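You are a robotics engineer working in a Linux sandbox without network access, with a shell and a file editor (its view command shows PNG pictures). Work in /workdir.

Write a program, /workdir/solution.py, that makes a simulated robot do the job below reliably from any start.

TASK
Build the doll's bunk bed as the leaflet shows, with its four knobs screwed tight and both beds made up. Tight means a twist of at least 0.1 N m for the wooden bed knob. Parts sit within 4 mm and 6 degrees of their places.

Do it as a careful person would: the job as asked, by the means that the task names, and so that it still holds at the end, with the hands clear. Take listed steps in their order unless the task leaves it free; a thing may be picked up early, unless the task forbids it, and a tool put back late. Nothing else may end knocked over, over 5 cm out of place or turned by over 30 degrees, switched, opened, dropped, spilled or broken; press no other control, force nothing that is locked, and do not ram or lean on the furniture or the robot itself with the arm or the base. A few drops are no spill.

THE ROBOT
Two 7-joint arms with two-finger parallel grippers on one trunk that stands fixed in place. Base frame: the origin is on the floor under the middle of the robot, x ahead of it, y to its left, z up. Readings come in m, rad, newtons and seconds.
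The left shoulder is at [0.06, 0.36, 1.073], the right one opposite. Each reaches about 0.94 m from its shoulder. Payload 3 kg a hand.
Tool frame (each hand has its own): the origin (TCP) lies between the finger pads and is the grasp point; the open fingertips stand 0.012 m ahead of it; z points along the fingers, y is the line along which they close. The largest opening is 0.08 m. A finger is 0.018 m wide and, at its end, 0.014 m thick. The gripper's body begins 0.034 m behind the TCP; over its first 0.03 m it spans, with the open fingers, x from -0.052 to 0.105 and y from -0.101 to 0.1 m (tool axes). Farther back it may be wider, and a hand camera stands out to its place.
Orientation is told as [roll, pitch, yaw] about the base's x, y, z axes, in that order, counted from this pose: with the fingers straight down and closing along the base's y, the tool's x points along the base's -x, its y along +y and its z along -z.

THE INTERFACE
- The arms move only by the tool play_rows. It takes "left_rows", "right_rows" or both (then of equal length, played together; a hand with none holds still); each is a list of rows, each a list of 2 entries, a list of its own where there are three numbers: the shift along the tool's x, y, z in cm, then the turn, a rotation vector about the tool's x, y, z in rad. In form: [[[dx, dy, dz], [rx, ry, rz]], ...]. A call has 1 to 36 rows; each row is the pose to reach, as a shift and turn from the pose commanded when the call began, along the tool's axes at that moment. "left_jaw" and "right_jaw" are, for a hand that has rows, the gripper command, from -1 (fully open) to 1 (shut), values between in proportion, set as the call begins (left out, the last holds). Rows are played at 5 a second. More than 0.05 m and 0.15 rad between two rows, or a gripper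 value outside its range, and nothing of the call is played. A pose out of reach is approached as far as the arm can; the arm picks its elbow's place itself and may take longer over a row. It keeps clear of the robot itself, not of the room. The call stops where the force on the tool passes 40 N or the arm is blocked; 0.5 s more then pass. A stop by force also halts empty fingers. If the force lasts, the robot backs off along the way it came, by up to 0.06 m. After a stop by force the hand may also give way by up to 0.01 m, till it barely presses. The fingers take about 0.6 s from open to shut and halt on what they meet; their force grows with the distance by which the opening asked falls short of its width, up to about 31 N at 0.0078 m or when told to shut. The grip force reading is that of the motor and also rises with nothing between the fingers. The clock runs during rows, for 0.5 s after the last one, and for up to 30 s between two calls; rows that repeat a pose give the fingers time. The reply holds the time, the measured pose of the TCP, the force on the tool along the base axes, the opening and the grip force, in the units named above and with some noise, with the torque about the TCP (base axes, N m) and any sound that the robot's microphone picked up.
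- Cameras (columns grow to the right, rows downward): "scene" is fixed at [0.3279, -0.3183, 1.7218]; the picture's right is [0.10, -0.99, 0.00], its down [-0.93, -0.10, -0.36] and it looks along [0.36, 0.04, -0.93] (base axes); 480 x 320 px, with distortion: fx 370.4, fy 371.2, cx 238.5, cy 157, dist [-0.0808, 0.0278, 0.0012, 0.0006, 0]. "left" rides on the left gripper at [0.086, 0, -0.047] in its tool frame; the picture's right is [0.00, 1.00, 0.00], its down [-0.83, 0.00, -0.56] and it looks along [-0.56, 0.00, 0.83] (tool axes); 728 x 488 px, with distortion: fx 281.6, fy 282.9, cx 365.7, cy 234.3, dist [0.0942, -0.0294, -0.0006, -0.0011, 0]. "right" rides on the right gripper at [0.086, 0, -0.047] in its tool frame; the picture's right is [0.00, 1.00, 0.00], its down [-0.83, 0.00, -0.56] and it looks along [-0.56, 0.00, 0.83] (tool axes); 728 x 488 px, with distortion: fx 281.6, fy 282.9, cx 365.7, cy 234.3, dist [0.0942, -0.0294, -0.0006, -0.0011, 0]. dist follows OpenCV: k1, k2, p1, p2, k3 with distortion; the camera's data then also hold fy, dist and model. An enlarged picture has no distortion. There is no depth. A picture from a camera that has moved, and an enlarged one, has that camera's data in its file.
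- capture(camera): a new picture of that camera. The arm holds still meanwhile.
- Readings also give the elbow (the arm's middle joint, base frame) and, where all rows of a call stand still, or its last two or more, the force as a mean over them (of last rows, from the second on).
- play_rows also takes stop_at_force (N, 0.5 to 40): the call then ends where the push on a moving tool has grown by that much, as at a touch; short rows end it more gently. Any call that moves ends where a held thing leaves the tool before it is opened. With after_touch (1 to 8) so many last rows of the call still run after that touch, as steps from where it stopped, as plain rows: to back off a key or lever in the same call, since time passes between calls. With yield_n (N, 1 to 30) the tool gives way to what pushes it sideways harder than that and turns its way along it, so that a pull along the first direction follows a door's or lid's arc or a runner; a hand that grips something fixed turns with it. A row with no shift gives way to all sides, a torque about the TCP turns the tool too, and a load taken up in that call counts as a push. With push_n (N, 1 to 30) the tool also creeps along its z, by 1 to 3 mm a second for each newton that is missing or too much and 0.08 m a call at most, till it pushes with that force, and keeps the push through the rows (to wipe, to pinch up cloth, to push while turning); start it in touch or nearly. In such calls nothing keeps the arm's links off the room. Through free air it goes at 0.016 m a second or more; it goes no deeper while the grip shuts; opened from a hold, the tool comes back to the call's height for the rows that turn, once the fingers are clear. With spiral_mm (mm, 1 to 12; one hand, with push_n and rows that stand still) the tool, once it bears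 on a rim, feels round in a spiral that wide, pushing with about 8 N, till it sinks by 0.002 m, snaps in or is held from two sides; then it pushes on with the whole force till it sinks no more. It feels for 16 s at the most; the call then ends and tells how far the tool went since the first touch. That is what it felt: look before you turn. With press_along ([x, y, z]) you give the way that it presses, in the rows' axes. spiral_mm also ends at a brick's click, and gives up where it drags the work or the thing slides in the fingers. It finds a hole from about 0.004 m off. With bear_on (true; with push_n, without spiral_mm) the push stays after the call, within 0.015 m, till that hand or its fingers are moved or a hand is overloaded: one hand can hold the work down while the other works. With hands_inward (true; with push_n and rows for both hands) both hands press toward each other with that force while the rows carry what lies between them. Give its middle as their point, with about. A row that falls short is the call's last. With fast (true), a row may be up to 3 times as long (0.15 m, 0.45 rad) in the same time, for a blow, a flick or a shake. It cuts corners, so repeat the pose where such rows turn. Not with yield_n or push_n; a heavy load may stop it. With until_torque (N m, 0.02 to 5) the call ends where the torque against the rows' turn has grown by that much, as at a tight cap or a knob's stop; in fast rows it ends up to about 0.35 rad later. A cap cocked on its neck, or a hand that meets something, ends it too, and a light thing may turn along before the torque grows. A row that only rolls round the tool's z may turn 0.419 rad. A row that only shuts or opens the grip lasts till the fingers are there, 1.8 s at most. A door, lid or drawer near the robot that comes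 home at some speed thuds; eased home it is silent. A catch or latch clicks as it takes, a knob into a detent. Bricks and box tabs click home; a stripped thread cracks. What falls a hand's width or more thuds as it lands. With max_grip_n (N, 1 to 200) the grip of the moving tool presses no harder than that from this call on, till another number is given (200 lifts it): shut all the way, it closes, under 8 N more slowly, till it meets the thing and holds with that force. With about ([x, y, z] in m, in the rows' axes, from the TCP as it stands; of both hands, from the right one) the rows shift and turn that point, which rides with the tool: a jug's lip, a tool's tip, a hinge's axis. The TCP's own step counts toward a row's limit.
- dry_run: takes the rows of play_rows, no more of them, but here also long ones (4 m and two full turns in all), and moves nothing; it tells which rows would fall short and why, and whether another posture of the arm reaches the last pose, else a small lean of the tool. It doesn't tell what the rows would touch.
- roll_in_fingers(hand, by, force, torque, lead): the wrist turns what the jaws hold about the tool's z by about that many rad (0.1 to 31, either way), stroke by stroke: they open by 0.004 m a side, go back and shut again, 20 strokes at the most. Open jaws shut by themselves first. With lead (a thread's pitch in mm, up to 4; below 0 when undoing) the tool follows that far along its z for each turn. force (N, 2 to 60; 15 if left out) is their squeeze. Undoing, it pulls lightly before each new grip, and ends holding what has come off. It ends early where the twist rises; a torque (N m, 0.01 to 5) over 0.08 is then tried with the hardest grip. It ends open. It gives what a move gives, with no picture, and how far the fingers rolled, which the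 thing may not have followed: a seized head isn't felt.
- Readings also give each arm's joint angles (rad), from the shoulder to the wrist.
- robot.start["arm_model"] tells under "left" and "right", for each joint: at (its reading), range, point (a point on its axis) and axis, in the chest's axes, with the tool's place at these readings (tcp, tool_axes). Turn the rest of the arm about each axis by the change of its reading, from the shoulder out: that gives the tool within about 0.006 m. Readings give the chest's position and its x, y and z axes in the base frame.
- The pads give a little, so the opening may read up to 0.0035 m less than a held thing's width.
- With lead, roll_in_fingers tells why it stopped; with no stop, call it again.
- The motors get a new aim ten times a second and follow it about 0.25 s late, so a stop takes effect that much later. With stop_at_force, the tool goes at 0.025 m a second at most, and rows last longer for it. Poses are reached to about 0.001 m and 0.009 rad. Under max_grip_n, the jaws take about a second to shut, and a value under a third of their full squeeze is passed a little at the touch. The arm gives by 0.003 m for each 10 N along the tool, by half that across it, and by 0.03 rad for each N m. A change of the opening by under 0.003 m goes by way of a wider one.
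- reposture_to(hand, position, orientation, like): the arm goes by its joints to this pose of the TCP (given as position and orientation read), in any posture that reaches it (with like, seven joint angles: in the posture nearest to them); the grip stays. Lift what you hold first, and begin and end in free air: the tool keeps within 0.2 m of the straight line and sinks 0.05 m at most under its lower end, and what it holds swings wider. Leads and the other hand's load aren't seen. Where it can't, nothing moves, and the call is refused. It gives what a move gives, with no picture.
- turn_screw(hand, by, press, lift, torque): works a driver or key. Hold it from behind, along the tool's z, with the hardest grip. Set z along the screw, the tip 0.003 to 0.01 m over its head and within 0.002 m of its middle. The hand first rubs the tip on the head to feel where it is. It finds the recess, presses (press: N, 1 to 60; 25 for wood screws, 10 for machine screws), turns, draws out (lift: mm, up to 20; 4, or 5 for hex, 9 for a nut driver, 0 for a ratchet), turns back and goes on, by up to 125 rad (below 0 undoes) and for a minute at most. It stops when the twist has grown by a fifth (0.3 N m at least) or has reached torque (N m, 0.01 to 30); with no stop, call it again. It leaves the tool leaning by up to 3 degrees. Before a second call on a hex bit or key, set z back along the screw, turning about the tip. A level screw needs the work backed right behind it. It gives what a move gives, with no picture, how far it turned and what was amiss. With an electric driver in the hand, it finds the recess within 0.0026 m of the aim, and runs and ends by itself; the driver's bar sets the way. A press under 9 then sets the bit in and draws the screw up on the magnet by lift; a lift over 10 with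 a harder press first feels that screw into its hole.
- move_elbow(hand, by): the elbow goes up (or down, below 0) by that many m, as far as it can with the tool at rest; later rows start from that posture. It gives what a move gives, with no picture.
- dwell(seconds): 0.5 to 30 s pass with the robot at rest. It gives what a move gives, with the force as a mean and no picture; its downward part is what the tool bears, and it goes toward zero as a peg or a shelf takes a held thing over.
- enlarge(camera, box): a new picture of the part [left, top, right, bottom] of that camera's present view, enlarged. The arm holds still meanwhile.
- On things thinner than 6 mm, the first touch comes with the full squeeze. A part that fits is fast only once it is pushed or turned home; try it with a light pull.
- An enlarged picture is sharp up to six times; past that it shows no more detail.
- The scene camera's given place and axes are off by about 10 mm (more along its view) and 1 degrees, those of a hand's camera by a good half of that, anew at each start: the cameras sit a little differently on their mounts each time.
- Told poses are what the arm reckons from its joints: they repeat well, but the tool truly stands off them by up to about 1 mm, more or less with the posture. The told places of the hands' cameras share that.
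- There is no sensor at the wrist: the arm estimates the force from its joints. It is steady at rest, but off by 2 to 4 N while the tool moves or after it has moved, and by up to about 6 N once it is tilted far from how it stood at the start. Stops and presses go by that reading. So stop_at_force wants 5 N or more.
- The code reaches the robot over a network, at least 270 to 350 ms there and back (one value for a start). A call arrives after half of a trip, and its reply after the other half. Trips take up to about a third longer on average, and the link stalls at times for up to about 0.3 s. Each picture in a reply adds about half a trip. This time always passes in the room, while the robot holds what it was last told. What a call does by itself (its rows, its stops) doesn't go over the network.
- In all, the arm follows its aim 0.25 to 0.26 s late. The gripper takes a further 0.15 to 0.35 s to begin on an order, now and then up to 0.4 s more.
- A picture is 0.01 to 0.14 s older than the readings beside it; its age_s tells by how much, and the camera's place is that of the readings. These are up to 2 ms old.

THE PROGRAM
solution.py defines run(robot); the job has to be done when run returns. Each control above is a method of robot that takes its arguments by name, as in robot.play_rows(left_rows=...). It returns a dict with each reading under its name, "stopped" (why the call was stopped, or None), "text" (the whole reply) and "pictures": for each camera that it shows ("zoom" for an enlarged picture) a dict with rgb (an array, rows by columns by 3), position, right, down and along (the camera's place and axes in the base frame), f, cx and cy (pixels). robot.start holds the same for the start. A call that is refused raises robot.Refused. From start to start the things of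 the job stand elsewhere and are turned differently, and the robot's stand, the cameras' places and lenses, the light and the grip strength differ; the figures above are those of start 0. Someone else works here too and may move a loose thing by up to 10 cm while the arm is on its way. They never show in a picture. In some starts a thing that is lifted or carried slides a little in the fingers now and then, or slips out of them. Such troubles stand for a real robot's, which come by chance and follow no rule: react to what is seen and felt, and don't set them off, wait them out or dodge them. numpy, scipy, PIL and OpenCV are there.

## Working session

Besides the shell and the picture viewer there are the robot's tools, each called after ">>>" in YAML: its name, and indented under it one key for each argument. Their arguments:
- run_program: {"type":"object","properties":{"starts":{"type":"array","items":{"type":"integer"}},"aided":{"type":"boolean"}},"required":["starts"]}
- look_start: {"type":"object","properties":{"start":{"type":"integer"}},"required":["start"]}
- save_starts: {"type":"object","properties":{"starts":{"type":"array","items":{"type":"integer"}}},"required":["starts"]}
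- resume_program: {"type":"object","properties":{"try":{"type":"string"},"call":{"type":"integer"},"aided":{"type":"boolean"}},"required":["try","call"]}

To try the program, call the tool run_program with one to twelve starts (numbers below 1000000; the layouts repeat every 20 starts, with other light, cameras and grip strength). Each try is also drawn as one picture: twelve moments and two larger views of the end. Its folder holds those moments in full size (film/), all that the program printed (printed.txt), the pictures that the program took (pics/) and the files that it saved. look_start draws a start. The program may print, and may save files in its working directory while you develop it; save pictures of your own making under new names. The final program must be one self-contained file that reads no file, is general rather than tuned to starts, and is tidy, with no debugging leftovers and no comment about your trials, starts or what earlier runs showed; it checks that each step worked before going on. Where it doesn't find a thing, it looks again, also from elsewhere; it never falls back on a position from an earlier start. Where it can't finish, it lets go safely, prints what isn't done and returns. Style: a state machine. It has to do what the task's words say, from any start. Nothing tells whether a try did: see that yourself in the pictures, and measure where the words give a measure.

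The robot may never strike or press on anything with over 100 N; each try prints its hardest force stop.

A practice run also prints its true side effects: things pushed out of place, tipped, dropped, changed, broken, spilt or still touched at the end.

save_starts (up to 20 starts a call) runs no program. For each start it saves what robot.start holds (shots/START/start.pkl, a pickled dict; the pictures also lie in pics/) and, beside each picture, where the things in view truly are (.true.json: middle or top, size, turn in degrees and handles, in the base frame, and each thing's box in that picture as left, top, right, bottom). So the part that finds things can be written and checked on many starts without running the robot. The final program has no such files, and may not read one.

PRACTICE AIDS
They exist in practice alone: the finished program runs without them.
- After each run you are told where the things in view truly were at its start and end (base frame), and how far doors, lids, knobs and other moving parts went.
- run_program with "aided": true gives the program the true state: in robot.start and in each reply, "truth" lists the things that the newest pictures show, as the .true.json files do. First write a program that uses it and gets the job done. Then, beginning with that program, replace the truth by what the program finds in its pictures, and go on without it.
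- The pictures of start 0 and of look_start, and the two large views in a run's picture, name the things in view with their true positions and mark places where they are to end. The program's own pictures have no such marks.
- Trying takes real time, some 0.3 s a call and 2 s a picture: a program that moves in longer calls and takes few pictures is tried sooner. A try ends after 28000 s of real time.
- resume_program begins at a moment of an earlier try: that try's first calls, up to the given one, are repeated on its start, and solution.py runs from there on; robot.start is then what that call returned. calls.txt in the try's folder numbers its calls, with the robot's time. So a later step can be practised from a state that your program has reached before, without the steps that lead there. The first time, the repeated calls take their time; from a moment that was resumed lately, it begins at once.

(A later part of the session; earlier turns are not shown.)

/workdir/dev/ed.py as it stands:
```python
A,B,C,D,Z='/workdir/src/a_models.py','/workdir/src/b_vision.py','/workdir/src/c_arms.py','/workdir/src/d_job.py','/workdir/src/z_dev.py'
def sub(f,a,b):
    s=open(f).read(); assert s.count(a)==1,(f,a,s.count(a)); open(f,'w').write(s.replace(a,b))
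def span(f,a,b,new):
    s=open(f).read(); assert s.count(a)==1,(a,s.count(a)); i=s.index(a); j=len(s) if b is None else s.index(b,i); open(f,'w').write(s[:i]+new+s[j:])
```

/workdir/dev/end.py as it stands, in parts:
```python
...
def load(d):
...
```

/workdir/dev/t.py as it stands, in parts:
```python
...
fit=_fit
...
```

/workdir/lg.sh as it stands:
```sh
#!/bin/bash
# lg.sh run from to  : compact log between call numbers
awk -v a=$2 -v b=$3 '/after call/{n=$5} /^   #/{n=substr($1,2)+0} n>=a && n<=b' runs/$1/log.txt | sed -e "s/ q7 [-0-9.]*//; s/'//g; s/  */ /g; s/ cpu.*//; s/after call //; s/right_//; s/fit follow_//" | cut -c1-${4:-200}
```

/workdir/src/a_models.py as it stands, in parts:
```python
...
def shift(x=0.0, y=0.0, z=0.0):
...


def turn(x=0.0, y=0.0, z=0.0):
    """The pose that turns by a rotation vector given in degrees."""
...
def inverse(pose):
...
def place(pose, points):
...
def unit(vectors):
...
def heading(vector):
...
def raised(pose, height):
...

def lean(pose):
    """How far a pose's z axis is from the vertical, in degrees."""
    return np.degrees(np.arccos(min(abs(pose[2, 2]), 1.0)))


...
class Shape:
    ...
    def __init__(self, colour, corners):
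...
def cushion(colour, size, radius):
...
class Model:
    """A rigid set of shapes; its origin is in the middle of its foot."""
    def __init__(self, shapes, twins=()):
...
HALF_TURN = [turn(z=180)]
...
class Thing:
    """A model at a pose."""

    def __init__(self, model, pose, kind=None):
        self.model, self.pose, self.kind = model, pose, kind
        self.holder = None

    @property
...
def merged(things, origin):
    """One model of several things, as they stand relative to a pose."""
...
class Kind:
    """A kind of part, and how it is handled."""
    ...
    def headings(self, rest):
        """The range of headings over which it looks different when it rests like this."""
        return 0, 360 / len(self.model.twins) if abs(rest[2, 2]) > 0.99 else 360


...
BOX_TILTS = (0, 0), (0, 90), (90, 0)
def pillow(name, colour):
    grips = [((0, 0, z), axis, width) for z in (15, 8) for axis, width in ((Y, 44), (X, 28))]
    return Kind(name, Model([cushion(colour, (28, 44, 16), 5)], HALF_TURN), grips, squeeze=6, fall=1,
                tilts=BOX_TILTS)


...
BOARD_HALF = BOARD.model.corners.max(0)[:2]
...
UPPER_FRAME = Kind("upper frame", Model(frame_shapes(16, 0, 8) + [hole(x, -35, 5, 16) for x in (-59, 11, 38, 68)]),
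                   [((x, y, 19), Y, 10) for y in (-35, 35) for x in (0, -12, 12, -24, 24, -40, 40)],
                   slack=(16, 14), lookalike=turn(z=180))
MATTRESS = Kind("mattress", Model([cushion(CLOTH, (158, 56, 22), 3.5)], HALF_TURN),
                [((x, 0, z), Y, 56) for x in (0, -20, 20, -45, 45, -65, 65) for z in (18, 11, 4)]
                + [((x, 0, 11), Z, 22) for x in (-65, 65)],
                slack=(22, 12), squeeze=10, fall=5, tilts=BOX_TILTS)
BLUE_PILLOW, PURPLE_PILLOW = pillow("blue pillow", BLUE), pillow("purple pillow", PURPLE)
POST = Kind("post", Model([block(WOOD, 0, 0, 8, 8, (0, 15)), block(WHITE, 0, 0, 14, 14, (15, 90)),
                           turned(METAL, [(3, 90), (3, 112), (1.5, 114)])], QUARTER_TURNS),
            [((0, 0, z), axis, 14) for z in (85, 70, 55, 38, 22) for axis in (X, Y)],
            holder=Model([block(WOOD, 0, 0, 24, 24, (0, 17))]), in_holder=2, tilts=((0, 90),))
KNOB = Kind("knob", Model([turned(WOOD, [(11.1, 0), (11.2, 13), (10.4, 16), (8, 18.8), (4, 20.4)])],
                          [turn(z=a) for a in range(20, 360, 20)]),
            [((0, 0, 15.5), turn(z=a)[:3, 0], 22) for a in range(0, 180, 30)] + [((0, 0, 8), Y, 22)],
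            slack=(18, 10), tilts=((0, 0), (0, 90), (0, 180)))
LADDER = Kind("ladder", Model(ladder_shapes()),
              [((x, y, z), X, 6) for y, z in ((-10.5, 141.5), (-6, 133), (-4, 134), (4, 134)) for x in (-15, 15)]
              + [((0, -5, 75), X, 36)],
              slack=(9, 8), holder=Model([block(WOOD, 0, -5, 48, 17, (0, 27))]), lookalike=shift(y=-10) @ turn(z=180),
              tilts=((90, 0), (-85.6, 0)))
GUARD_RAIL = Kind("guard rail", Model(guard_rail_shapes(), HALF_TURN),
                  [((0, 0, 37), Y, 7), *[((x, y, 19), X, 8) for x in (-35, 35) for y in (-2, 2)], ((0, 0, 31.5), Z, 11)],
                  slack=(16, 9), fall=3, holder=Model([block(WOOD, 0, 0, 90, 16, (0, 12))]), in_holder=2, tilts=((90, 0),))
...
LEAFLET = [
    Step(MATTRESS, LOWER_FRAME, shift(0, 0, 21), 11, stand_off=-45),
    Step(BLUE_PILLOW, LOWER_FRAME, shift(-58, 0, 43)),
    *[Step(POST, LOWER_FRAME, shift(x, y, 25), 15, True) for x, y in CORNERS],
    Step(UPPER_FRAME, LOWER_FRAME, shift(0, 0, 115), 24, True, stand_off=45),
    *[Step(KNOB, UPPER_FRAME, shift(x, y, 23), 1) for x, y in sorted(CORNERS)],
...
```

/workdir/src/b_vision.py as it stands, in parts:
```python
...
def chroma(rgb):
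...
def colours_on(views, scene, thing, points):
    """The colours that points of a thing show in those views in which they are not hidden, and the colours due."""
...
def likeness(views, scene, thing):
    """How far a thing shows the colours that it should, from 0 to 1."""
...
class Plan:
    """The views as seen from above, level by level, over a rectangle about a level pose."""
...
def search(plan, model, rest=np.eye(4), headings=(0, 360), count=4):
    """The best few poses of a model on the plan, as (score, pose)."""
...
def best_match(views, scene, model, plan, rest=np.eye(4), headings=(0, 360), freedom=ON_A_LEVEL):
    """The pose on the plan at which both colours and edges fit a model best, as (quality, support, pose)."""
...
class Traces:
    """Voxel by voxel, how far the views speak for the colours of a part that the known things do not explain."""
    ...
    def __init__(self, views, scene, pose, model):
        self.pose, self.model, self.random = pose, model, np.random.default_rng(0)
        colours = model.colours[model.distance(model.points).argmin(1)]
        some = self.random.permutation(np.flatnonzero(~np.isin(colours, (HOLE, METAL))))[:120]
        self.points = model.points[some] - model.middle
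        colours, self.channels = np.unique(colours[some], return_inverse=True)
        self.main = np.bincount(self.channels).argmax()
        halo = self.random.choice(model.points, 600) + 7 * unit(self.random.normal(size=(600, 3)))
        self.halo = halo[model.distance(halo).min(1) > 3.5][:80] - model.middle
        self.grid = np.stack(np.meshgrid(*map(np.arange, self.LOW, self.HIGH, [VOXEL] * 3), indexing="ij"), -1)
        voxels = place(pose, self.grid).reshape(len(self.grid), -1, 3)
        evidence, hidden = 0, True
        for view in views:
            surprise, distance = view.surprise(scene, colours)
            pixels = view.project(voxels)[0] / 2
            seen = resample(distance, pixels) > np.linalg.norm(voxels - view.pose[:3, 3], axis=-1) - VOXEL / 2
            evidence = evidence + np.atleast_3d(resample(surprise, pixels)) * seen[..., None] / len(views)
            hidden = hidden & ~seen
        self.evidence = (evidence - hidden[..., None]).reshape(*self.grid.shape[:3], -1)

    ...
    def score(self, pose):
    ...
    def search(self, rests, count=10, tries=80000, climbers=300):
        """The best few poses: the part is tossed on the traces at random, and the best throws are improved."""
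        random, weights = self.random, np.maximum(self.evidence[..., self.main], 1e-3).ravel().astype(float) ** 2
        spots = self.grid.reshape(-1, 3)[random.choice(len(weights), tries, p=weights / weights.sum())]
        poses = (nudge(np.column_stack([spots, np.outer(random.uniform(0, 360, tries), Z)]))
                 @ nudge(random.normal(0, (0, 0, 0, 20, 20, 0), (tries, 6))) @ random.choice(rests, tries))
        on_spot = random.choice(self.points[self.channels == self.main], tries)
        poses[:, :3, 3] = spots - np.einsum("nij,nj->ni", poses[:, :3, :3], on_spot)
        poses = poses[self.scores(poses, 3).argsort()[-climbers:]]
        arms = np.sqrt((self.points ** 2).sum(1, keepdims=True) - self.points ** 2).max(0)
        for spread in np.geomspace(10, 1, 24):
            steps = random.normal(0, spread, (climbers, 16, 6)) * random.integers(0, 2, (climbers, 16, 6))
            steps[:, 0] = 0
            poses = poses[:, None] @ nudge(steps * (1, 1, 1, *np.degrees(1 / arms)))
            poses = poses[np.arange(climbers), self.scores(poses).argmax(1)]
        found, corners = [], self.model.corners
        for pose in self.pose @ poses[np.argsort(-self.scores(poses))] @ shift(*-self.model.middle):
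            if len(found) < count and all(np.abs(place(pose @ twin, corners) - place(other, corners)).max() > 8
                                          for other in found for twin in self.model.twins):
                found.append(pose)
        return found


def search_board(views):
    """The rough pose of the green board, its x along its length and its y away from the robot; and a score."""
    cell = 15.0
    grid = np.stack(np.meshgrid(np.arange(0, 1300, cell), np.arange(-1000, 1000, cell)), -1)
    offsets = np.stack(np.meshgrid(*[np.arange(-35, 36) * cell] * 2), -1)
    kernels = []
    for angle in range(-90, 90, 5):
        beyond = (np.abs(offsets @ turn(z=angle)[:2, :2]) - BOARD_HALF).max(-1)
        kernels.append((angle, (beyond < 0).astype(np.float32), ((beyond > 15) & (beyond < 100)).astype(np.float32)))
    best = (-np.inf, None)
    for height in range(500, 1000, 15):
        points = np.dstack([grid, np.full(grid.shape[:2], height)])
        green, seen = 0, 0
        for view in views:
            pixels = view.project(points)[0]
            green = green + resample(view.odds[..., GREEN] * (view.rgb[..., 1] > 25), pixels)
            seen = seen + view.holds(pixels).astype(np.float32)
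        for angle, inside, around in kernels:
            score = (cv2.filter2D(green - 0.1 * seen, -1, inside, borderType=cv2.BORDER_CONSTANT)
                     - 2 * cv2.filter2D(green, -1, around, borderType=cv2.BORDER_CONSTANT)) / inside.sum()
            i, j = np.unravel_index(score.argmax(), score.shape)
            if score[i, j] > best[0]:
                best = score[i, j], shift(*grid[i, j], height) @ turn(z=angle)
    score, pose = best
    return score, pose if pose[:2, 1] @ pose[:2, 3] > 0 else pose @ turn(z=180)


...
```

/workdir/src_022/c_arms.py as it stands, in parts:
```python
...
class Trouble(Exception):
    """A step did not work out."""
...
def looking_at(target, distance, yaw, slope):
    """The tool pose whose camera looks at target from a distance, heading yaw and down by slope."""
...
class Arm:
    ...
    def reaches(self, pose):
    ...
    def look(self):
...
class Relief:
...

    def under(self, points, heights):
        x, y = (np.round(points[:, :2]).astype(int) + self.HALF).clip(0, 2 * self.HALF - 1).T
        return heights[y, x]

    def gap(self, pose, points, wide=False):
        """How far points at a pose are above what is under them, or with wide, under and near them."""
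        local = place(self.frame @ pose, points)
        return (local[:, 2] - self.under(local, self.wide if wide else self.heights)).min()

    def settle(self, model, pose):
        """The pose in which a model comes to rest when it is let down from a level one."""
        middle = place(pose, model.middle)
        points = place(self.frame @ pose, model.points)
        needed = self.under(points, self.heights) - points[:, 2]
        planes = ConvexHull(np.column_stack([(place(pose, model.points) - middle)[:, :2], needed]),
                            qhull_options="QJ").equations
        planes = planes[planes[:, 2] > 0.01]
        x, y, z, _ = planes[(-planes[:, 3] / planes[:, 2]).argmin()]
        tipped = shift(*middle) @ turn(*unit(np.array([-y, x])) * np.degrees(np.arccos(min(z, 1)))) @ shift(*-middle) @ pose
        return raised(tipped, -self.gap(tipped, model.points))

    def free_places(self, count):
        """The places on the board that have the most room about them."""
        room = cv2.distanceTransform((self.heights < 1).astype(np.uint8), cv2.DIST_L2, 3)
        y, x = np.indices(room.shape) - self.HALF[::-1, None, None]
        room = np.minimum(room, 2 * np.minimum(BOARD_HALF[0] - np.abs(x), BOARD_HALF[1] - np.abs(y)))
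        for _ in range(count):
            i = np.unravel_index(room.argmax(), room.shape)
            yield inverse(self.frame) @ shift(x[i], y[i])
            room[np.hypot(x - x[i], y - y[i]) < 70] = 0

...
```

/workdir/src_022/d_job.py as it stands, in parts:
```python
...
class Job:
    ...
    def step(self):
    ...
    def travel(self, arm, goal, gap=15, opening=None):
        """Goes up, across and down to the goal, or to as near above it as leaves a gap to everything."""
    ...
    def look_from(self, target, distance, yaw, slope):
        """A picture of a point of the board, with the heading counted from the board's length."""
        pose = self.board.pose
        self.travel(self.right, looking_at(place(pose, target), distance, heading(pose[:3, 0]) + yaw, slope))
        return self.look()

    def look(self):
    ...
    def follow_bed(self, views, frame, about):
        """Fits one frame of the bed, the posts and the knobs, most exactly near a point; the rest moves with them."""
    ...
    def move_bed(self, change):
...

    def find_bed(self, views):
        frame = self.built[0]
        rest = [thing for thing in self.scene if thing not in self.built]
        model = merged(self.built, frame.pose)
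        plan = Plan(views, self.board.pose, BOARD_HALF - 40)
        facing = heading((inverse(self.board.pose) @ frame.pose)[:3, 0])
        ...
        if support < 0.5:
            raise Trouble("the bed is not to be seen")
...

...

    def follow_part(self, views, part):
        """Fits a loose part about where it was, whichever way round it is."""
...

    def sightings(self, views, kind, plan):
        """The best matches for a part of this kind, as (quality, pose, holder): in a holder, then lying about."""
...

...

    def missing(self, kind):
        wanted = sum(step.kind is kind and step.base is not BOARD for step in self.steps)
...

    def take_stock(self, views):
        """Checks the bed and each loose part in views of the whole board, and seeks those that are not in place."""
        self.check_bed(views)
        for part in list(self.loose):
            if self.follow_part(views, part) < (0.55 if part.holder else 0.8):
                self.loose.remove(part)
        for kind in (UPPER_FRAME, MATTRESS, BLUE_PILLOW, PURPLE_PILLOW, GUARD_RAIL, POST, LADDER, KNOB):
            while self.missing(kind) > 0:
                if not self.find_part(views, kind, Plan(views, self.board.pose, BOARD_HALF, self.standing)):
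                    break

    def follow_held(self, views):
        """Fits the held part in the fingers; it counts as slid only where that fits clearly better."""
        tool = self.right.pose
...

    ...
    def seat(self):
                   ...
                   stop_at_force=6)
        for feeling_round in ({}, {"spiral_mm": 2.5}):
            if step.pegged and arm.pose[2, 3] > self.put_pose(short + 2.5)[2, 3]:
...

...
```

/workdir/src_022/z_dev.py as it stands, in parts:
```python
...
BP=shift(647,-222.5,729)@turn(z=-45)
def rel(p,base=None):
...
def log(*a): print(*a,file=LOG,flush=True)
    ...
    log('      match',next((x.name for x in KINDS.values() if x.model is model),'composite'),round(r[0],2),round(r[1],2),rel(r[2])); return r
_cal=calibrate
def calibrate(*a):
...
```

```bash
cd /workdir && python - <<'E'
exec(open('/workdir/dev/ed.py').read())
# --- relief.settle no longer needed
span(C,"    def settle(self, model, pose):","    def free_places(self, count):","")
span(C,"    def under(self, points, heights):","    def free_places(self, count):",'''    def gap(self, pose, points, wide=False):
        """How far points at a pose are above what is under them, or with wide, under and near them."""
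        local = place(self.frame @ pose, points)
        x, y = (np.round(local[:, :2]).astype(int) + self.HALF).clip(0, 2 * self.HALF - 1).T
        return (local[:, 2] - (self.wide if wide else self.heights)[y, x]).min()

''')
sub(B,'''def search_board(views):''','''def find_lying(views, scene, kind, plan):
    """The pose of a part that lies on the board or, failing that, in any way on or beside things; or None."""
    level = []
    for rest in kind.rests:
        level.append(best_match(views, scene, kind.model, plan, rest, kind.headings(rest)))
        if level[-1][0] > 0.7 and level[-1][1] > 0.9:
            break
    quality, support, pose = max(level, key=lambda match: match[0])
    if quality > 0.55 and support > 0.85:
        return pose
    traces = Traces(views, scene, plan.pose, kind.model)

    def judged(guess):
        part = Thing(kind.model, guess)
        return rated(fit(views, scene, [part], (10, 10, 6, 12, 12, 12), reach=5), part)

    def rated(support, part):
        return (support - 0.5) * likeness(views, scene, part) * (traces.score(part.pose) > 0.15), part.pose

    matches = [judged(guess) for guess in traces.search([np.eye(4), *kind.rests])]
    middle = max(matches, key=lambda match: match[0])[1] @ shift(*kind.model.middle)
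    matches += [judged(middle @ turn(*axis * angle) @ shift(*-kind.model.middle))
                for axis, size in zip(np.eye(3), traces.arms) for angle in np.degrees([-4, 4] / size)]
    quality, pose = max(*matches, rated(support + 0.03, Thing(kind.model, pose)), key=lambda match: match[0])
    return pose if quality > 0.24 else None


def patterning(views, scene, mattress):
    """Above 0 where the top of a mattress shows its pattern, below 0 where it shows plain."""
    points = mattress.model.points
    top = points[points[:, 2] > points[:, 2].max() - 0.1]
    colours = chroma(colours_on(views, scene, mattress, top)[0])
    return (np.linalg.norm(colours - np.median(colours, axis=0), axis=1) > 0.15).sum() - 0.07 * len(colours) if len(colours) else 0


def search_board(views):''')
sub(B,'''        arms = np.sqrt((self.points ** 2).sum(1, keepdims=True) - self.points ** 2).max(0)
''','')
sub(B,"np.degrees(1 / arms)","np.degrees(1 / self.arms)")
sub(B,'''        colours, self.channels =''','''        self.arms = np.sqrt((self.points ** 2).sum(1, keepdims=True) - self.points ** 2).max(0)
        colours, self.channels =''')
span(D,"    def find_bed(self, views):","    def follow_part(self, views, part):",'''    def locate_bed(self, views):
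        """Fits the bed where it was or else seeks it; returns whether it shows."""
        frame = self.built[0]
        in_place = self.follow_bed(views, frame, frame.pose[:3, 3])
        if in_place >= 0.75:
            return True
        rest = [thing for thing in self.scene if thing not in self.built]
        plan = Plan(views, self.board.pose, BOARD_HALF - 40)
        facing = heading((inverse(self.board.pose) @ frame.pose)[:3, 0])
        _, support, pose = best_match(views, rest, merged(self.built, frame.pose), plan,
                                      headings=(facing - 90, facing + 90))
        if support > max(in_place, 0.6):
            self.move_bed(pose @ inverse(frame.pose))
        return max(in_place, support) > 0.6

    def check_bed(self, views):
        if not self.locate_bed(views):
            raise Trouble("the bed is not to be seen")

''')
span(D,"    def sightings(self, views, kind, plan):","    def missing(self, kind):",'''    def find_in_holder(self, views, kind, plan):
        """The holder in which a part of this kind stands that is not yet known, or None."""
        holders = [holder for holder in self.holders if holder.model is kind.holder]
        for holder in holders:
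            if not any(part.holder is holder for part in self.loose):
                part = Thing(kind.model, raised(holder.pose, kind.in_holder))
                if fit(views, self.scene, [part], (1, 1, 1, 1, 1, 2)) > 0.82:
                    return holder
        if kind.holder and len(holders) < sum(step.kind is kind for step in LEAFLET):
            pair = merged([Thing(kind.holder, np.eye(4)), Thing(kind.model, shift(z=kind.in_holder))], np.eye(4))
            quality, _, pose = best_match(views, self.scene, pair, plan, headings=(0, 360 / len(kind.model.twins)))
            if quality > 0.36:
                self.holders.append(Thing(kind.holder, pose))
                return self.holders[-1]
        return None

    def find_part(self, views, kind):
        """Adds the best match for a part of this kind to the loose parts; returns whether there was one."""
        plan = Plan(views, self.board.pose, BOARD_HALF, self.standing)
        holder = self.find_in_holder(views, kind, plan)
        pose = raised(holder.pose, kind.in_holder) if holder else find_lying(views, self.scene, kind, plan)
        if pose is None:
            return False
        part = Thing(kind.model, pose, kind, holder)
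        if kind is MATTRESS:
            flipped = Thing(kind.model, pose @ flip(kind.model), kind)
            part = max(part, flipped, key=lambda side: patterning(views, self.scene, side))
        self.loose.append(part)
        self.follow_part(views, part)
        return True

''')
span(D,"    def take_stock(self, views):","    def follow_held(self, views):",'''    def take_stock(self, views):
        """Checks each loose part and the bed in views of the whole board, and seeks those that are not in place."""
        self.locate_bed(views)
        for part in list(self.loose):
            if self.follow_part(views, part) < (0.55 if part.holder else 0.8):
                self.loose.remove(part)
        for kind in (UPPER_FRAME, MATTRESS, BLUE_PILLOW, PURPLE_PILLOW, GUARD_RAIL, POST, LADDER, KNOB):
            for _ in range(self.missing(kind)):
                if not self.find_part(views, kind):
                    break
        self.check_bed(views)

''')
sub(A,'''    def __init__(self, model, pose, kind=None):
        self.model, self.pose, self.kind = model, pose, kind
        self.holder = None
''','''    def __init__(self, model, pose, kind=None, holder=None):
        self.model, self.pose, self.kind, self.holder = model, pose, kind, holder
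''')
sub(A,'''        return 0, 360 / len(self.model.twins) if abs(rest[2, 2]) > 0.99 else 360''','''        return 0, 360 / sum(np.allclose(twin[:3, :3] @ rest[2, :3], rest[2, :3]) for twin in self.model.twins)''')
sub(A,'''    return Kind(name, Model([cushion(colour, (28, 44, 16), 5)], HALF_TURN), grips, squeeze=6, fall=1,
                tilts=BOX_TILTS)''','''    twins = [*HALF_TURN, flip(16), flip(16) @ turn(z=180)]
    return Kind(name, Model([cushion(colour, (28, 44, 16), 5)], twins), grips, squeeze=6, fall=1, tilts=BOX_TILTS)''')
sub(A,'''def lean(pose):''','''def flip(height):
    """The pose that lays a thing of this height on its back."""
    return shift(z=height) @ turn(x=180)


def lean(pose):''')
sub(D,"flip(kind.model)","flip(2 * kind.model.middle[2])")
sub(D,'''        pose = self.board.pose
        self.travel(self.right, looking_at(place(pose, target), distance, heading(pose[:3, 0]) + yaw, slope))
        return self.look()
''','''        arm, board = self.right, self.board.pose
        pose = looking_at(place(board, target), distance, heading(board[:3, 0]) + yaw, slope)
        nearer = (shift(*(pull * unit(arm.shoulder - pose[:3, 3]))) @ pose for pull in range(0, 150, 10))
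        self.travel(arm, next((near for near in nearer if arm.reaches(raised(near, 10))), pose))
        return self.look()
''')
sub(D,'''({}, {"spiral_mm": 2.5})''','''({}, {"spiral_mm": 4 if self.tries else 2.5})''')
sub(Z,"_cal=calibrate",'''_fl=find_lying
def find_lying(views,scene,kind,plan):
    p=_fl(views,scene,kind,plan); log('      lying',kind.name,None if p is None else rel(p)); return p
_cal=calibrate''')
E
cat > /tmp/a4.py <<'E'
exec(open('/workdir/dev/t.py').read())
st=pickle.load(open('/workdir/shots/7/start.pkl','rb'))
arm=Arm(None,'right',st); print(arm.shoulder, rel(shift(*arm.shoulder)))
d=pickle.load(open('/workdir/runs/022_start7/v005.pkl','rb')); p=d['tool']
for u in (170,180,190,200):
    q=shift(*(BP[:3,0]*u))@p; fl=place(q,(0,0,-207))-arm.shoulder; al=fl@q[:3,2]; print(rel(q)[:3],np.hypot(np.sqrt(fl@fl-al**2)-88,al),arm.reaches(q))
for s in range(20):
    try: st=pickle.load(open(f'/workdir/shots/{s}/start.pkl','rb'))
    except Exception: continue
    print(s,rel(shift(*Arm(None,'right',st).shoulder))[:3],end='; ')
E
python /tmp/a4.py; ./lg.sh 022_start7 0 3; ./lg.sh 022_start6 0 7
```

```text
[  59.83 -360.01 1072.9 ] [-317.96 -512.43  343.9     0.      0.     45.  ]
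[220.56  -0.21 266.6 ] 711.1507343696212 False
[230.56  -0.21 266.6 ] 717.8701493936949 False
[240.56  -0.21 266.6 ] 724.657701882833 False
[250.56  -0.21 266.6 ] 731.5117098989341 False
0 [-317.84 -512.3   344.1 ]; 1 [-317.75 -512.5   343.9 ]; 2 [-317.77 -512.51  344.  ]; 3 [-317.77 -512.37  343.9 ]; 4 [-318.03 -512.36  343.8 ]; 5 [-317.84 -512.16  344.2 ]; 6 [-317.7  -512.16  344.  ]; 7 [-317.96 -512.43  343.9 ]; 8 [-317.89 -512.36  343.9 ]; 9 [-317.92 -512.51  344.1 ]; 10 [-317.77 -512.37  343.9 ]; 11 [-317.82 -512.43  344.1 ]; 12 [-317.89 -512.36  344.1 ]; 13 [-317.99 -512.3   344.  ]; 14 [-317.82 -512.43  344.  ]; 15 [-317.89 -512.36  343.9 ]; 16 [-318.1  -512.29  344.  ]; 17 [-317.92 -512.37  343.9 ]; 18 [-317.77 -512.23  344.  ]; 19 [-317.92 -512.23  344.  ]; SCENARIO 1 [(0, flip), (1, end), (2, lift), (3, mid), (4, lift), (5, lift)]
== find_board 0 step mattress/15
 #1 t=3.5 l 14 {} [-685.5 264.8 373.9] wr 28 w 80.0 g 0.0 F [-0.5, 1.0, 1.4] Tz 0.06 
== calibrate_camera 1 step mattress/15
 #2 t=10.7 r 10 {} [-180.5 -0.4 267.8] wr -30 w 80.0 g 0.1 F [-0.8, -0.1, 1.8] Tz 0.06 
SCENARIO 0 [(0, mid), (1, high), (2, lift), (3, lift), (4, mid), (5, end)]
== find_board 0 step mattress/15
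 #1 t=3.9 l 15 {} [-685.1 266.4 373. ] wr 28 w 80.0 g 0.0 F [-1.8, -0.5, -0.1] Tz -0.12 
== calibrate_camera 1 step mattress/15
 #2 t=11.2 r 11 {} [-233.8 -10.5 297.8] wr -36 w 80.0 g 0.1 F [-1.1, -1.1, -0.5] Tz 0.03 
 #4 t=14.2 r 8 {} [ -2.3 -10.3 298. ] wr -12 w 80.0 g 0.2 F [-2.9, 1.4, 1.4] Tz 0.13 
 #6 t=17.1 r 7 {} [186.7 -11.4 297.7] wr 0 w 80.0 g 0.2 F [-2.6, -1.5, 0.5] Tz 0.13 
 fit calibrate_camera board v[3, 5, 7] sup 0.90 [-0.9 -2.1 -0.6 0. 0. -0.2] moved [ 2.3 -2.5 3.4 0. 0. -0.2]
 fit calibrate_camera board v[3, 5, 7] sup 0.90 [-0.9 -2.1 -0.6 0. 0. -0.2] moved [ 0. -0. -0. 0. 0. -0.]
 match lower frame 0.66 0.89 [-0.4 29.2 0.2 0. 0. -0.3]
```

```bash
cd /workdir && ls src dev && wc -l src/*.py && ls runs | tail -30
```

```text
dev:
base.py
c0.npy
cal.pkl
e1.py
e10.py
e2.py
e3.py
e4.py
e5.py
e6.py
e7.py
e8.py
e9.py
ed.py
end.py
f1.py
g1.py
g2.py
g3.py
geo.py
h1.py
h2.py
h3.py
keys.txt
mock.py
p1.py
p2.py
p3.py
p4.py
p5.py
q1.py
q2.py
sh.py
t.py
tw.py
tw2.py
v1.py
v2.py
v3.py
v4.py
v5.py
v6.py
v7.py
v8.py
vol.py
x1.py
x2.py

src:
a_models.py
b_vision.py
c_arms.py
d_job.py
z_dev.py
  327 src/a_models.py
  504 src/b_vision.py
  319 src/c_arms.py
  626 src/d_job.py
  123 src/z_dev.py
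 1899 total
019_start33
019_start34
019_start35
019_start38
019_start39
020_start40
020_start41
020_start42
020_start43
020_start44
020_start45
020_start46
020_start47
020_start48
020_start49
020_start50
020_start51
021_start47
022_start10
022_start11
022_start12
022_start13
022_start14
022_start15
022_start18
022_start19
022_start6
022_start7
022_start8
022_start9
```

```bash
cd /workdir && cat src/a_*.py
```

```text
"""Builds the doll's bunk bed with a two-armed robot.

Lengths are in mm and poses are 4 x 4 matrices in the robot's base frame, unless said otherwise.
The bed's own x runs from the head end to the foot end, its y from the front to the back.
"""
import itertools
from dataclasses import dataclass

import cv2
import numpy as np
from scipy.optimize import least_squares
from scipy.spatial import ConvexHull
from scipy.spatial.transform import Rotation


# ---------------------------------------------------------------- poses

def shift(x=0.0, y=0.0, z=0.0):
    pose = np.eye(4)
    pose[:3, 3] = x, y, z
    return pose


def turn(x=0.0, y=0.0, z=0.0):
    """The pose that turns by a rotation vector given in degrees."""
    pose = np.eye(4)
    pose[:3, :3] = Rotation.from_rotvec([x, y, z], degrees=True).as_matrix()
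    return pose


def nudge(step):
    """The pose for a shift and a rotation vector in degrees, six numbers in all; or the poses for many."""
    step = np.asarray(step, float)
    pose = np.tile(np.eye(4), (*step.shape[:-1], 1, 1))
    turns = Rotation.from_rotvec(step[..., 3:].reshape(-1, 3), degrees=True).as_matrix()
    pose[..., :3, :3], pose[..., :3, 3] = turns.reshape(*step.shape[:-1], 3, 3), step[..., :3]
    return pose


def inverse(pose):
    return np.linalg.inv(pose)


def place(pose, points):
    return np.asarray(points, float) @ pose[:3, :3].T + pose[:3, 3]


def unit(vectors):
    return vectors / np.maximum(np.linalg.norm(vectors, axis=-1, keepdims=True), 1e-9)


def rotation_vector(pose):
    return Rotation.from_matrix(pose[:3, :3]).as_rotvec(degrees=True)


def difference(a, b):
    """The distance and the angle between two poses."""
    step = inverse(a) @ b
    return np.linalg.norm(step[:3, 3]), np.linalg.norm(rotation_vector(step))


def heading(vector):
    return np.degrees(np.arctan2(vector[1], vector[0]))


def raised(pose, height):
    return shift(z=height) @ pose


def flip(height):
    """The pose that lays a thing of this height on its back."""
    return shift(z=height) @ turn(x=180)


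def lean(pose):
    """How far a pose's z axis is from the vertical, in degrees."""
    return np.degrees(np.arccos(min(abs(pose[2, 2]), 1.0)))


# ---------------------------------------------------------------- shapes of the parts

GREEN, WHITE, WOOD, HOLE, METAL, CLOTH, BLUE, PURPLE, ROBOT, UNKNOWN = range(10)


class Shape:
    """A convex piece of one colour."""

    def __init__(self, colour, corners):
        hull = ConvexHull(corners)
        self.colour = colour
        self.corners = hull.points[hull.vertices]
        self.planes = np.unique(hull.equations.round(4), axis=0)
        self.triangles = hull.points[hull.simplices]

    def surface(self, spacing):
        points = []
        for a, b, c in self.triangles:
            a, b, c = min(((a, b, c), (b, c, a), (c, a, b)), key=lambda t: np.linalg.norm(t[1] - t[2]))
            s, t = (np.linspace(0, 1, int(np.linalg.norm(e) / spacing) + 2) for e in (b - a, c - b))
            points.append((a + s[:, None, None] * (b - a + t[None, :, None] * (c - b))).reshape(-1, 3))
        return np.vstack(points)


def box(colour, x, y, z):
    return Shape(colour, list(itertools.product(x, y, z)))


def block(colour, x, y, length, width, z):
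    return box(colour, (x - length / 2, x + length / 2), (y - width / 2, y + width / 2), z)


def hole(x, y, width, z):
    return block(HOLE, x, y, width, width, (z - 0.5, z + 0.05))


def turned(colour, profile, x=0.0, y=0.0):
    angles = np.linspace(0, 2 * np.pi, 16, endpoint=False)
    return Shape(colour, [(x + r * np.cos(a), y + r * np.sin(a), z) for r, z in profile for a in angles])


def cushion(colour, size, radius):
    core = np.array(size) / 2 - radius
    bulges = unit(np.array([d for d in itertools.product((0, 1), repeat=3) if any(d)], float))
    signs = np.array(list(itertools.product((-1, 1), repeat=3)))
    return Shape(colour, (signs[:, None] * (core + radius * bulges)).reshape(-1, 3) + (0, 0, size[2] / 2))


class Model:
    """A rigid set of shapes; its origin is in the middle of its foot."""

    def __init__(self, shapes, twins=()):
        self.shapes = shapes
        self.twins = [np.eye(4), *twins]
        self.colours = np.array([s.colour for s in shapes])
        self.planes = np.vstack([s.planes for s in shapes])
        self.first_plane = np.cumsum([0] + [len(s.planes) for s in shapes[:-1]])
        self.corners = np.vstack([s.corners for s in shapes])
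        self.middle = (self.corners.min(0) + self.corners.max(0)) / 2
        self.radius = np.linalg.norm(self.corners - self.middle, axis=1).max()
        self._points = None

    @property
    def points(self):
        """Points spread over the surface, for clearance checks."""
        if self._points is None:
            points = np.vstack([s.surface(3.0) for s in self.shapes])
            self._points = points[np.unique(np.round(points / 2.5), axis=0, return_index=True)[1]]
        return self._points

    def resting(self, orientation):
        """The pose with this orientation in which it touches the level z = 0, its middle over the origin."""
        x, y, _ = place(orientation, self.middle)
        return shift(-x, -y, -place(orientation, self.corners)[:, 2].min()) @ orientation

    def distance(self, points):
        """Roughly how far points are outside each shape."""
        return np.maximum.reduceat(points @ self.planes[:, :3].T + self.planes[:, 3], self.first_plane, axis=1)

    def cast(self, origins, rays, margin=0.0):
        """For each ray the distance to the first shape that it meets (inf for none) and that shape's number."""
        slope = rays @ self.planes[:, :3].T
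        slope[np.abs(slope) < 1e-9] = 1e-9
        reach = -(origins @ self.planes[:, :3].T + self.planes[:, 3] - margin) / slope
        enter = np.maximum.reduceat(np.where(slope < 0, reach, -np.inf), self.first_plane, axis=1)
        leave = np.minimum.reduceat(np.where(slope > 0, reach, np.inf), self.first_plane, axis=1)
        distance = np.where((enter < leave) & (leave > 0), enter, np.inf)
        return distance.min(1), distance.argmin(1)


CORNERS = [(89, 38), (-89, 38), (89, -38), (-89, -38)]
HALF_TURN = [turn(z=180)]
QUARTER_TURNS = [turn(z=a) for a in (90, 180, 270)]


def frame_shapes(height, rail_z, socket):
    rails = (rail_z, rail_z + 16)
    shapes = [block(WHITE, x, y, 16, 16, (0, height)) for x, y in CORNERS]
    shapes += [hole(x, y, socket, height) for x, y in CORNERS]
    shapes += [block(WHITE, 0, y, 162, 10, rails) for y in (-35, 35)]
    shapes += [block(WHITE, x, 0, 10, 60, rails) for x in (-86, 86)]
    shapes += [block(HOLE, 20.7 * i, 0, 4.2, 60, (rail_z + 4.7, rail_z + 5.05)) for i in range(-3, 4)]
    return shapes + [block(WOOD, 0, 0, 162, 60, (rail_z, rail_z + 5))]


def ladder_shapes():
    shapes = [block(WHITE, 0, -5, 24, 5, (z - 3, z + 3)) for z in range(23, 124, 25)]
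    for x in (-15, 15):
        shapes += [block(WHITE, x, -5, 6, 6, (0, 131)), block(WHITE, x, 0, 6, 16, (131, 137)),
                   turned(WOOD, [(2, 123), (2, 131)], x, 5)]
    return shapes


def guard_rail_shapes():
    shapes = [block(WHITE, 0, 0, 86, 7, (26, 37))]
    for x in (-35, 35):
        shapes += [block(WHITE, x, 0, 8, 7, (10, 26)), turned(WOOD, [(2, 0), (2, 10)], x)]
    return shapes


class Thing:
    """A model at a pose."""

    def __init__(self, model, pose, kind=None, holder=None):
        self.model, self.pose, self.kind, self.holder = model, pose, kind, holder

    @property
    def corners(self):
        return place(self.pose, self.model.corners)


def merged(things, origin):
    """One model of several things, as they stand relative to a pose."""
    return Model([Shape(shape.colour, place(inverse(origin) @ thing.pose, shape.corners))
                  for thing in things for shape in thing.model.shapes])


@dataclass(eq=False)
class Kind:
    """A kind of part, and how it is handled."""
    name: str
    model: Model
    grips: list                     # (point, closing axis, width), the best first
    slack: tuple = (20, 12)         # by how much the fingers stand wider than that: to take it, to let it go
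    squeeze: float = 200            # N
    fall: float = 0                 # how far short of its place it may be let go, where the fingers have no room
    holder: Model = None            # the fixed block that it stands in at first ...
    in_holder: float = 0            # ... and how high
    lookalike: np.ndarray = None    # a half turn that only details tell apart
    tilts: tuple = ((0, 0),)        # the turns about x and y with which it can lie on a level

    @property
    def rests(self):
        return [self.model.resting(turn(*tilt)) for tilt in self.tilts]

    def headings(self, rest):
        """The range of headings over which it looks different when it rests like this."""
        return 0, 360 / sum(np.allclose(twin[:3, :3] @ rest[2, :3], rest[2, :3]) for twin in self.model.twins)


X, Y, Z = np.eye(3)
BOX_TILTS = (0, 0), (0, 90), (90, 0)


def pillow(name, colour):
    grips = [((0, 0, z), axis, width) for z in (15, 8) for axis, width in ((Y, 44), (X, 28))]
    twins = [*HALF_TURN, flip(16), flip(16) @ turn(z=180)]
    return Kind(name, Model([cushion(colour, (28, 44, 16), 5)], twins), grips, squeeze=6, fall=1, tilts=BOX_TILTS)


BOARD = Kind("board", Model([block(GREEN, 0, 0, 760, 320, (-9, 0))]), [])
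BOARD_HALF = BOARD.model.corners.max(0)[:2]
LOWER_FRAME = Kind("lower frame", Model(frame_shapes(40, 16, 8.6), HALF_TURN), [])
UPPER_FRAME = Kind("upper frame", Model(frame_shapes(16, 0, 8) + [hole(x, -35, 5, 16) for x in (-59, 11, 38, 68)]),
                   [((x, y, 19), Y, 10) for y in (-35, 35) for x in (0, -12, 12, -24, 24, -40, 40)],
                   slack=(16, 14), lookalike=turn(z=180))
MATTRESS = Kind("mattress", Model([cushion(CLOTH, (158, 56, 22), 3.5)], HALF_TURN),
                [((x, 0, z), Y, 56) for x in (0, -20, 20, -45, 45, -65, 65) for z in (18, 11, 4)]
                + [((x, 0, 11), Z, 22) for x in (-65, 65)],
                slack=(22, 12), squeeze=10, fall=5, tilts=BOX_TILTS)
BLUE_PILLOW, PURPLE_PILLOW = pillow("blue pillow", BLUE), pillow("purple pillow", PURPLE)
POST = Kind("post", Model([block(WOOD, 0, 0, 8, 8, (0, 15)), block(WHITE, 0, 0, 14, 14, (15, 90)),
                           turned(METAL, [(3, 90), (3, 112), (1.5, 114)])], QUARTER_TURNS),
            [((0, 0, z), axis, 14) for z in (85, 70, 55, 38, 22) for axis in (X, Y)],
            holder=Model([block(WOOD, 0, 0, 24, 24, (0, 17))]), in_holder=2, tilts=((0, 90),))
KNOB = Kind("knob", Model([turned(WOOD, [(11.1, 0), (11.2, 13), (10.4, 16), (8, 18.8), (4, 20.4)])],
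                          [turn(z=a) for a in range(20, 360, 20)]),
            [((0, 0, 15.5), turn(z=a)[:3, 0], 22) for a in range(0, 180, 30)] + [((0, 0, 8), Y, 22)],
            slack=(18, 10), tilts=((0, 0), (0, 90), (0, 180)))
LADDER = Kind("ladder", Model(ladder_shapes()),
              [((x, y, z), X, 6) for y, z in ((-10.5, 141.5), (-6, 133), (-4, 134), (4, 134)) for x in (-15, 15)]
              + [((0, -5, 75), X, 36)],
              slack=(9, 8), holder=Model([block(WOOD, 0, -5, 48, 17, (0, 27))]), lookalike=shift(y=-10) @ turn(z=180),
              tilts=((90, 0), (-85.6, 0)))
GUARD_RAIL = Kind("guard rail", Model(guard_rail_shapes(), HALF_TURN),
                  [((0, 0, 37), Y, 7), *[((x, y, 19), X, 8) for x in (-35, 35) for y in (-2, 2)], ((0, 0, 31.5), Z, 11)],
                  slack=(16, 9), fall=3, holder=Model([block(WOOD, 0, 0, 90, 16, (0, 12))]), in_holder=2, tilts=((90, 0),))


@dataclass(eq=False)
class Step:
    """One step of the leaflet: a part goes to a place on a frame, and slides into it by depth."""
    kind: Kind
    base: Kind
    place: np.ndarray
    depth: float = 0
    pegged: bool = False
    stand_off: float = 0    # how far behind its place it is first held, so that the camera sees past it


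LEAFLET = [
    Step(MATTRESS, LOWER_FRAME, shift(0, 0, 21), 11, stand_off=-45),
    Step(BLUE_PILLOW, LOWER_FRAME, shift(-58, 0, 43)),
    *[Step(POST, LOWER_FRAME, shift(x, y, 25), 15, True) for x, y in CORNERS],
    Step(UPPER_FRAME, LOWER_FRAME, shift(0, 0, 115), 24, True, stand_off=45),
    *[Step(KNOB, UPPER_FRAME, shift(x, y, 23), 1) for x, y in sorted(CORNERS)],
    Step(MATTRESS, UPPER_FRAME, shift(0, 0, 5), 11, stand_off=-45),
    Step(PURPLE_PILLOW, UPPER_FRAME, shift(-58, 0, 27)),
    Step(LADDER, UPPER_FRAME, shift(53, -40, -115), 8, True, stand_off=-35),
    Step(GUARD_RAIL, UPPER_FRAME, shift(-24, -35, 6), 10, True, stand_off=-35),
]


# ---------------------------------------------------------------- shape of a hand, in its tool frame

def finger_shapes(opening):
    shapes = []
    for side in (-1, 1):
        tip, knuckle, root = ([(x, side * (opening / 2 + y), z) for x in (-half, half) for y in span]
                              for half, span, z in ((9, (0, 14), 12), (10, (0, 18), -10), (11, (3, 30), -36)))
        shapes += [Shape(ROBOT, tip + knuckle), Shape(ROBOT, knuckle + root)]
    return shapes


PALM = Shape(ROBOT, [(x, y, z) for half, z in ((22, -32), (36, -48), (36, -110))
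                     for x in (-half, half) for y in (-104, 104)])
HAND_BODY = Model([PALM, box(ROBOT, (-56, 80), (-22, 22), (-100, -54)), box(ROBOT, (74, 114), (-24, 24), (-80, -36)),
                   turned(ROBOT, [(92, -108), (92, -140), (55, -250)])])
FINGER_POINTS = np.vstack([shape.surface(2.5) for shape in finger_shapes(0)[2:]])
BODY_POINTS = np.vstack([shape.surface(9.0) for shape in HAND_BODY.shapes])
# the forearm's end, with its x towards the elbow and its z along the tool
WRIST_POINTS = Shape(ROBOT, [(88 + x + 60 * np.cos(a), y, 60 * np.sin(a) - 207) for x in (-20, 20) for y in (-60, 135)
                             for a in np.radians(range(0, 360, 30))]).surface(12.0)


def hand_points(opening):
    finger = FINGER_POINTS + (0, opening / 2, 0)
    return np.vstack([finger, finger * (1, -1, 1), BODY_POINTS])
```

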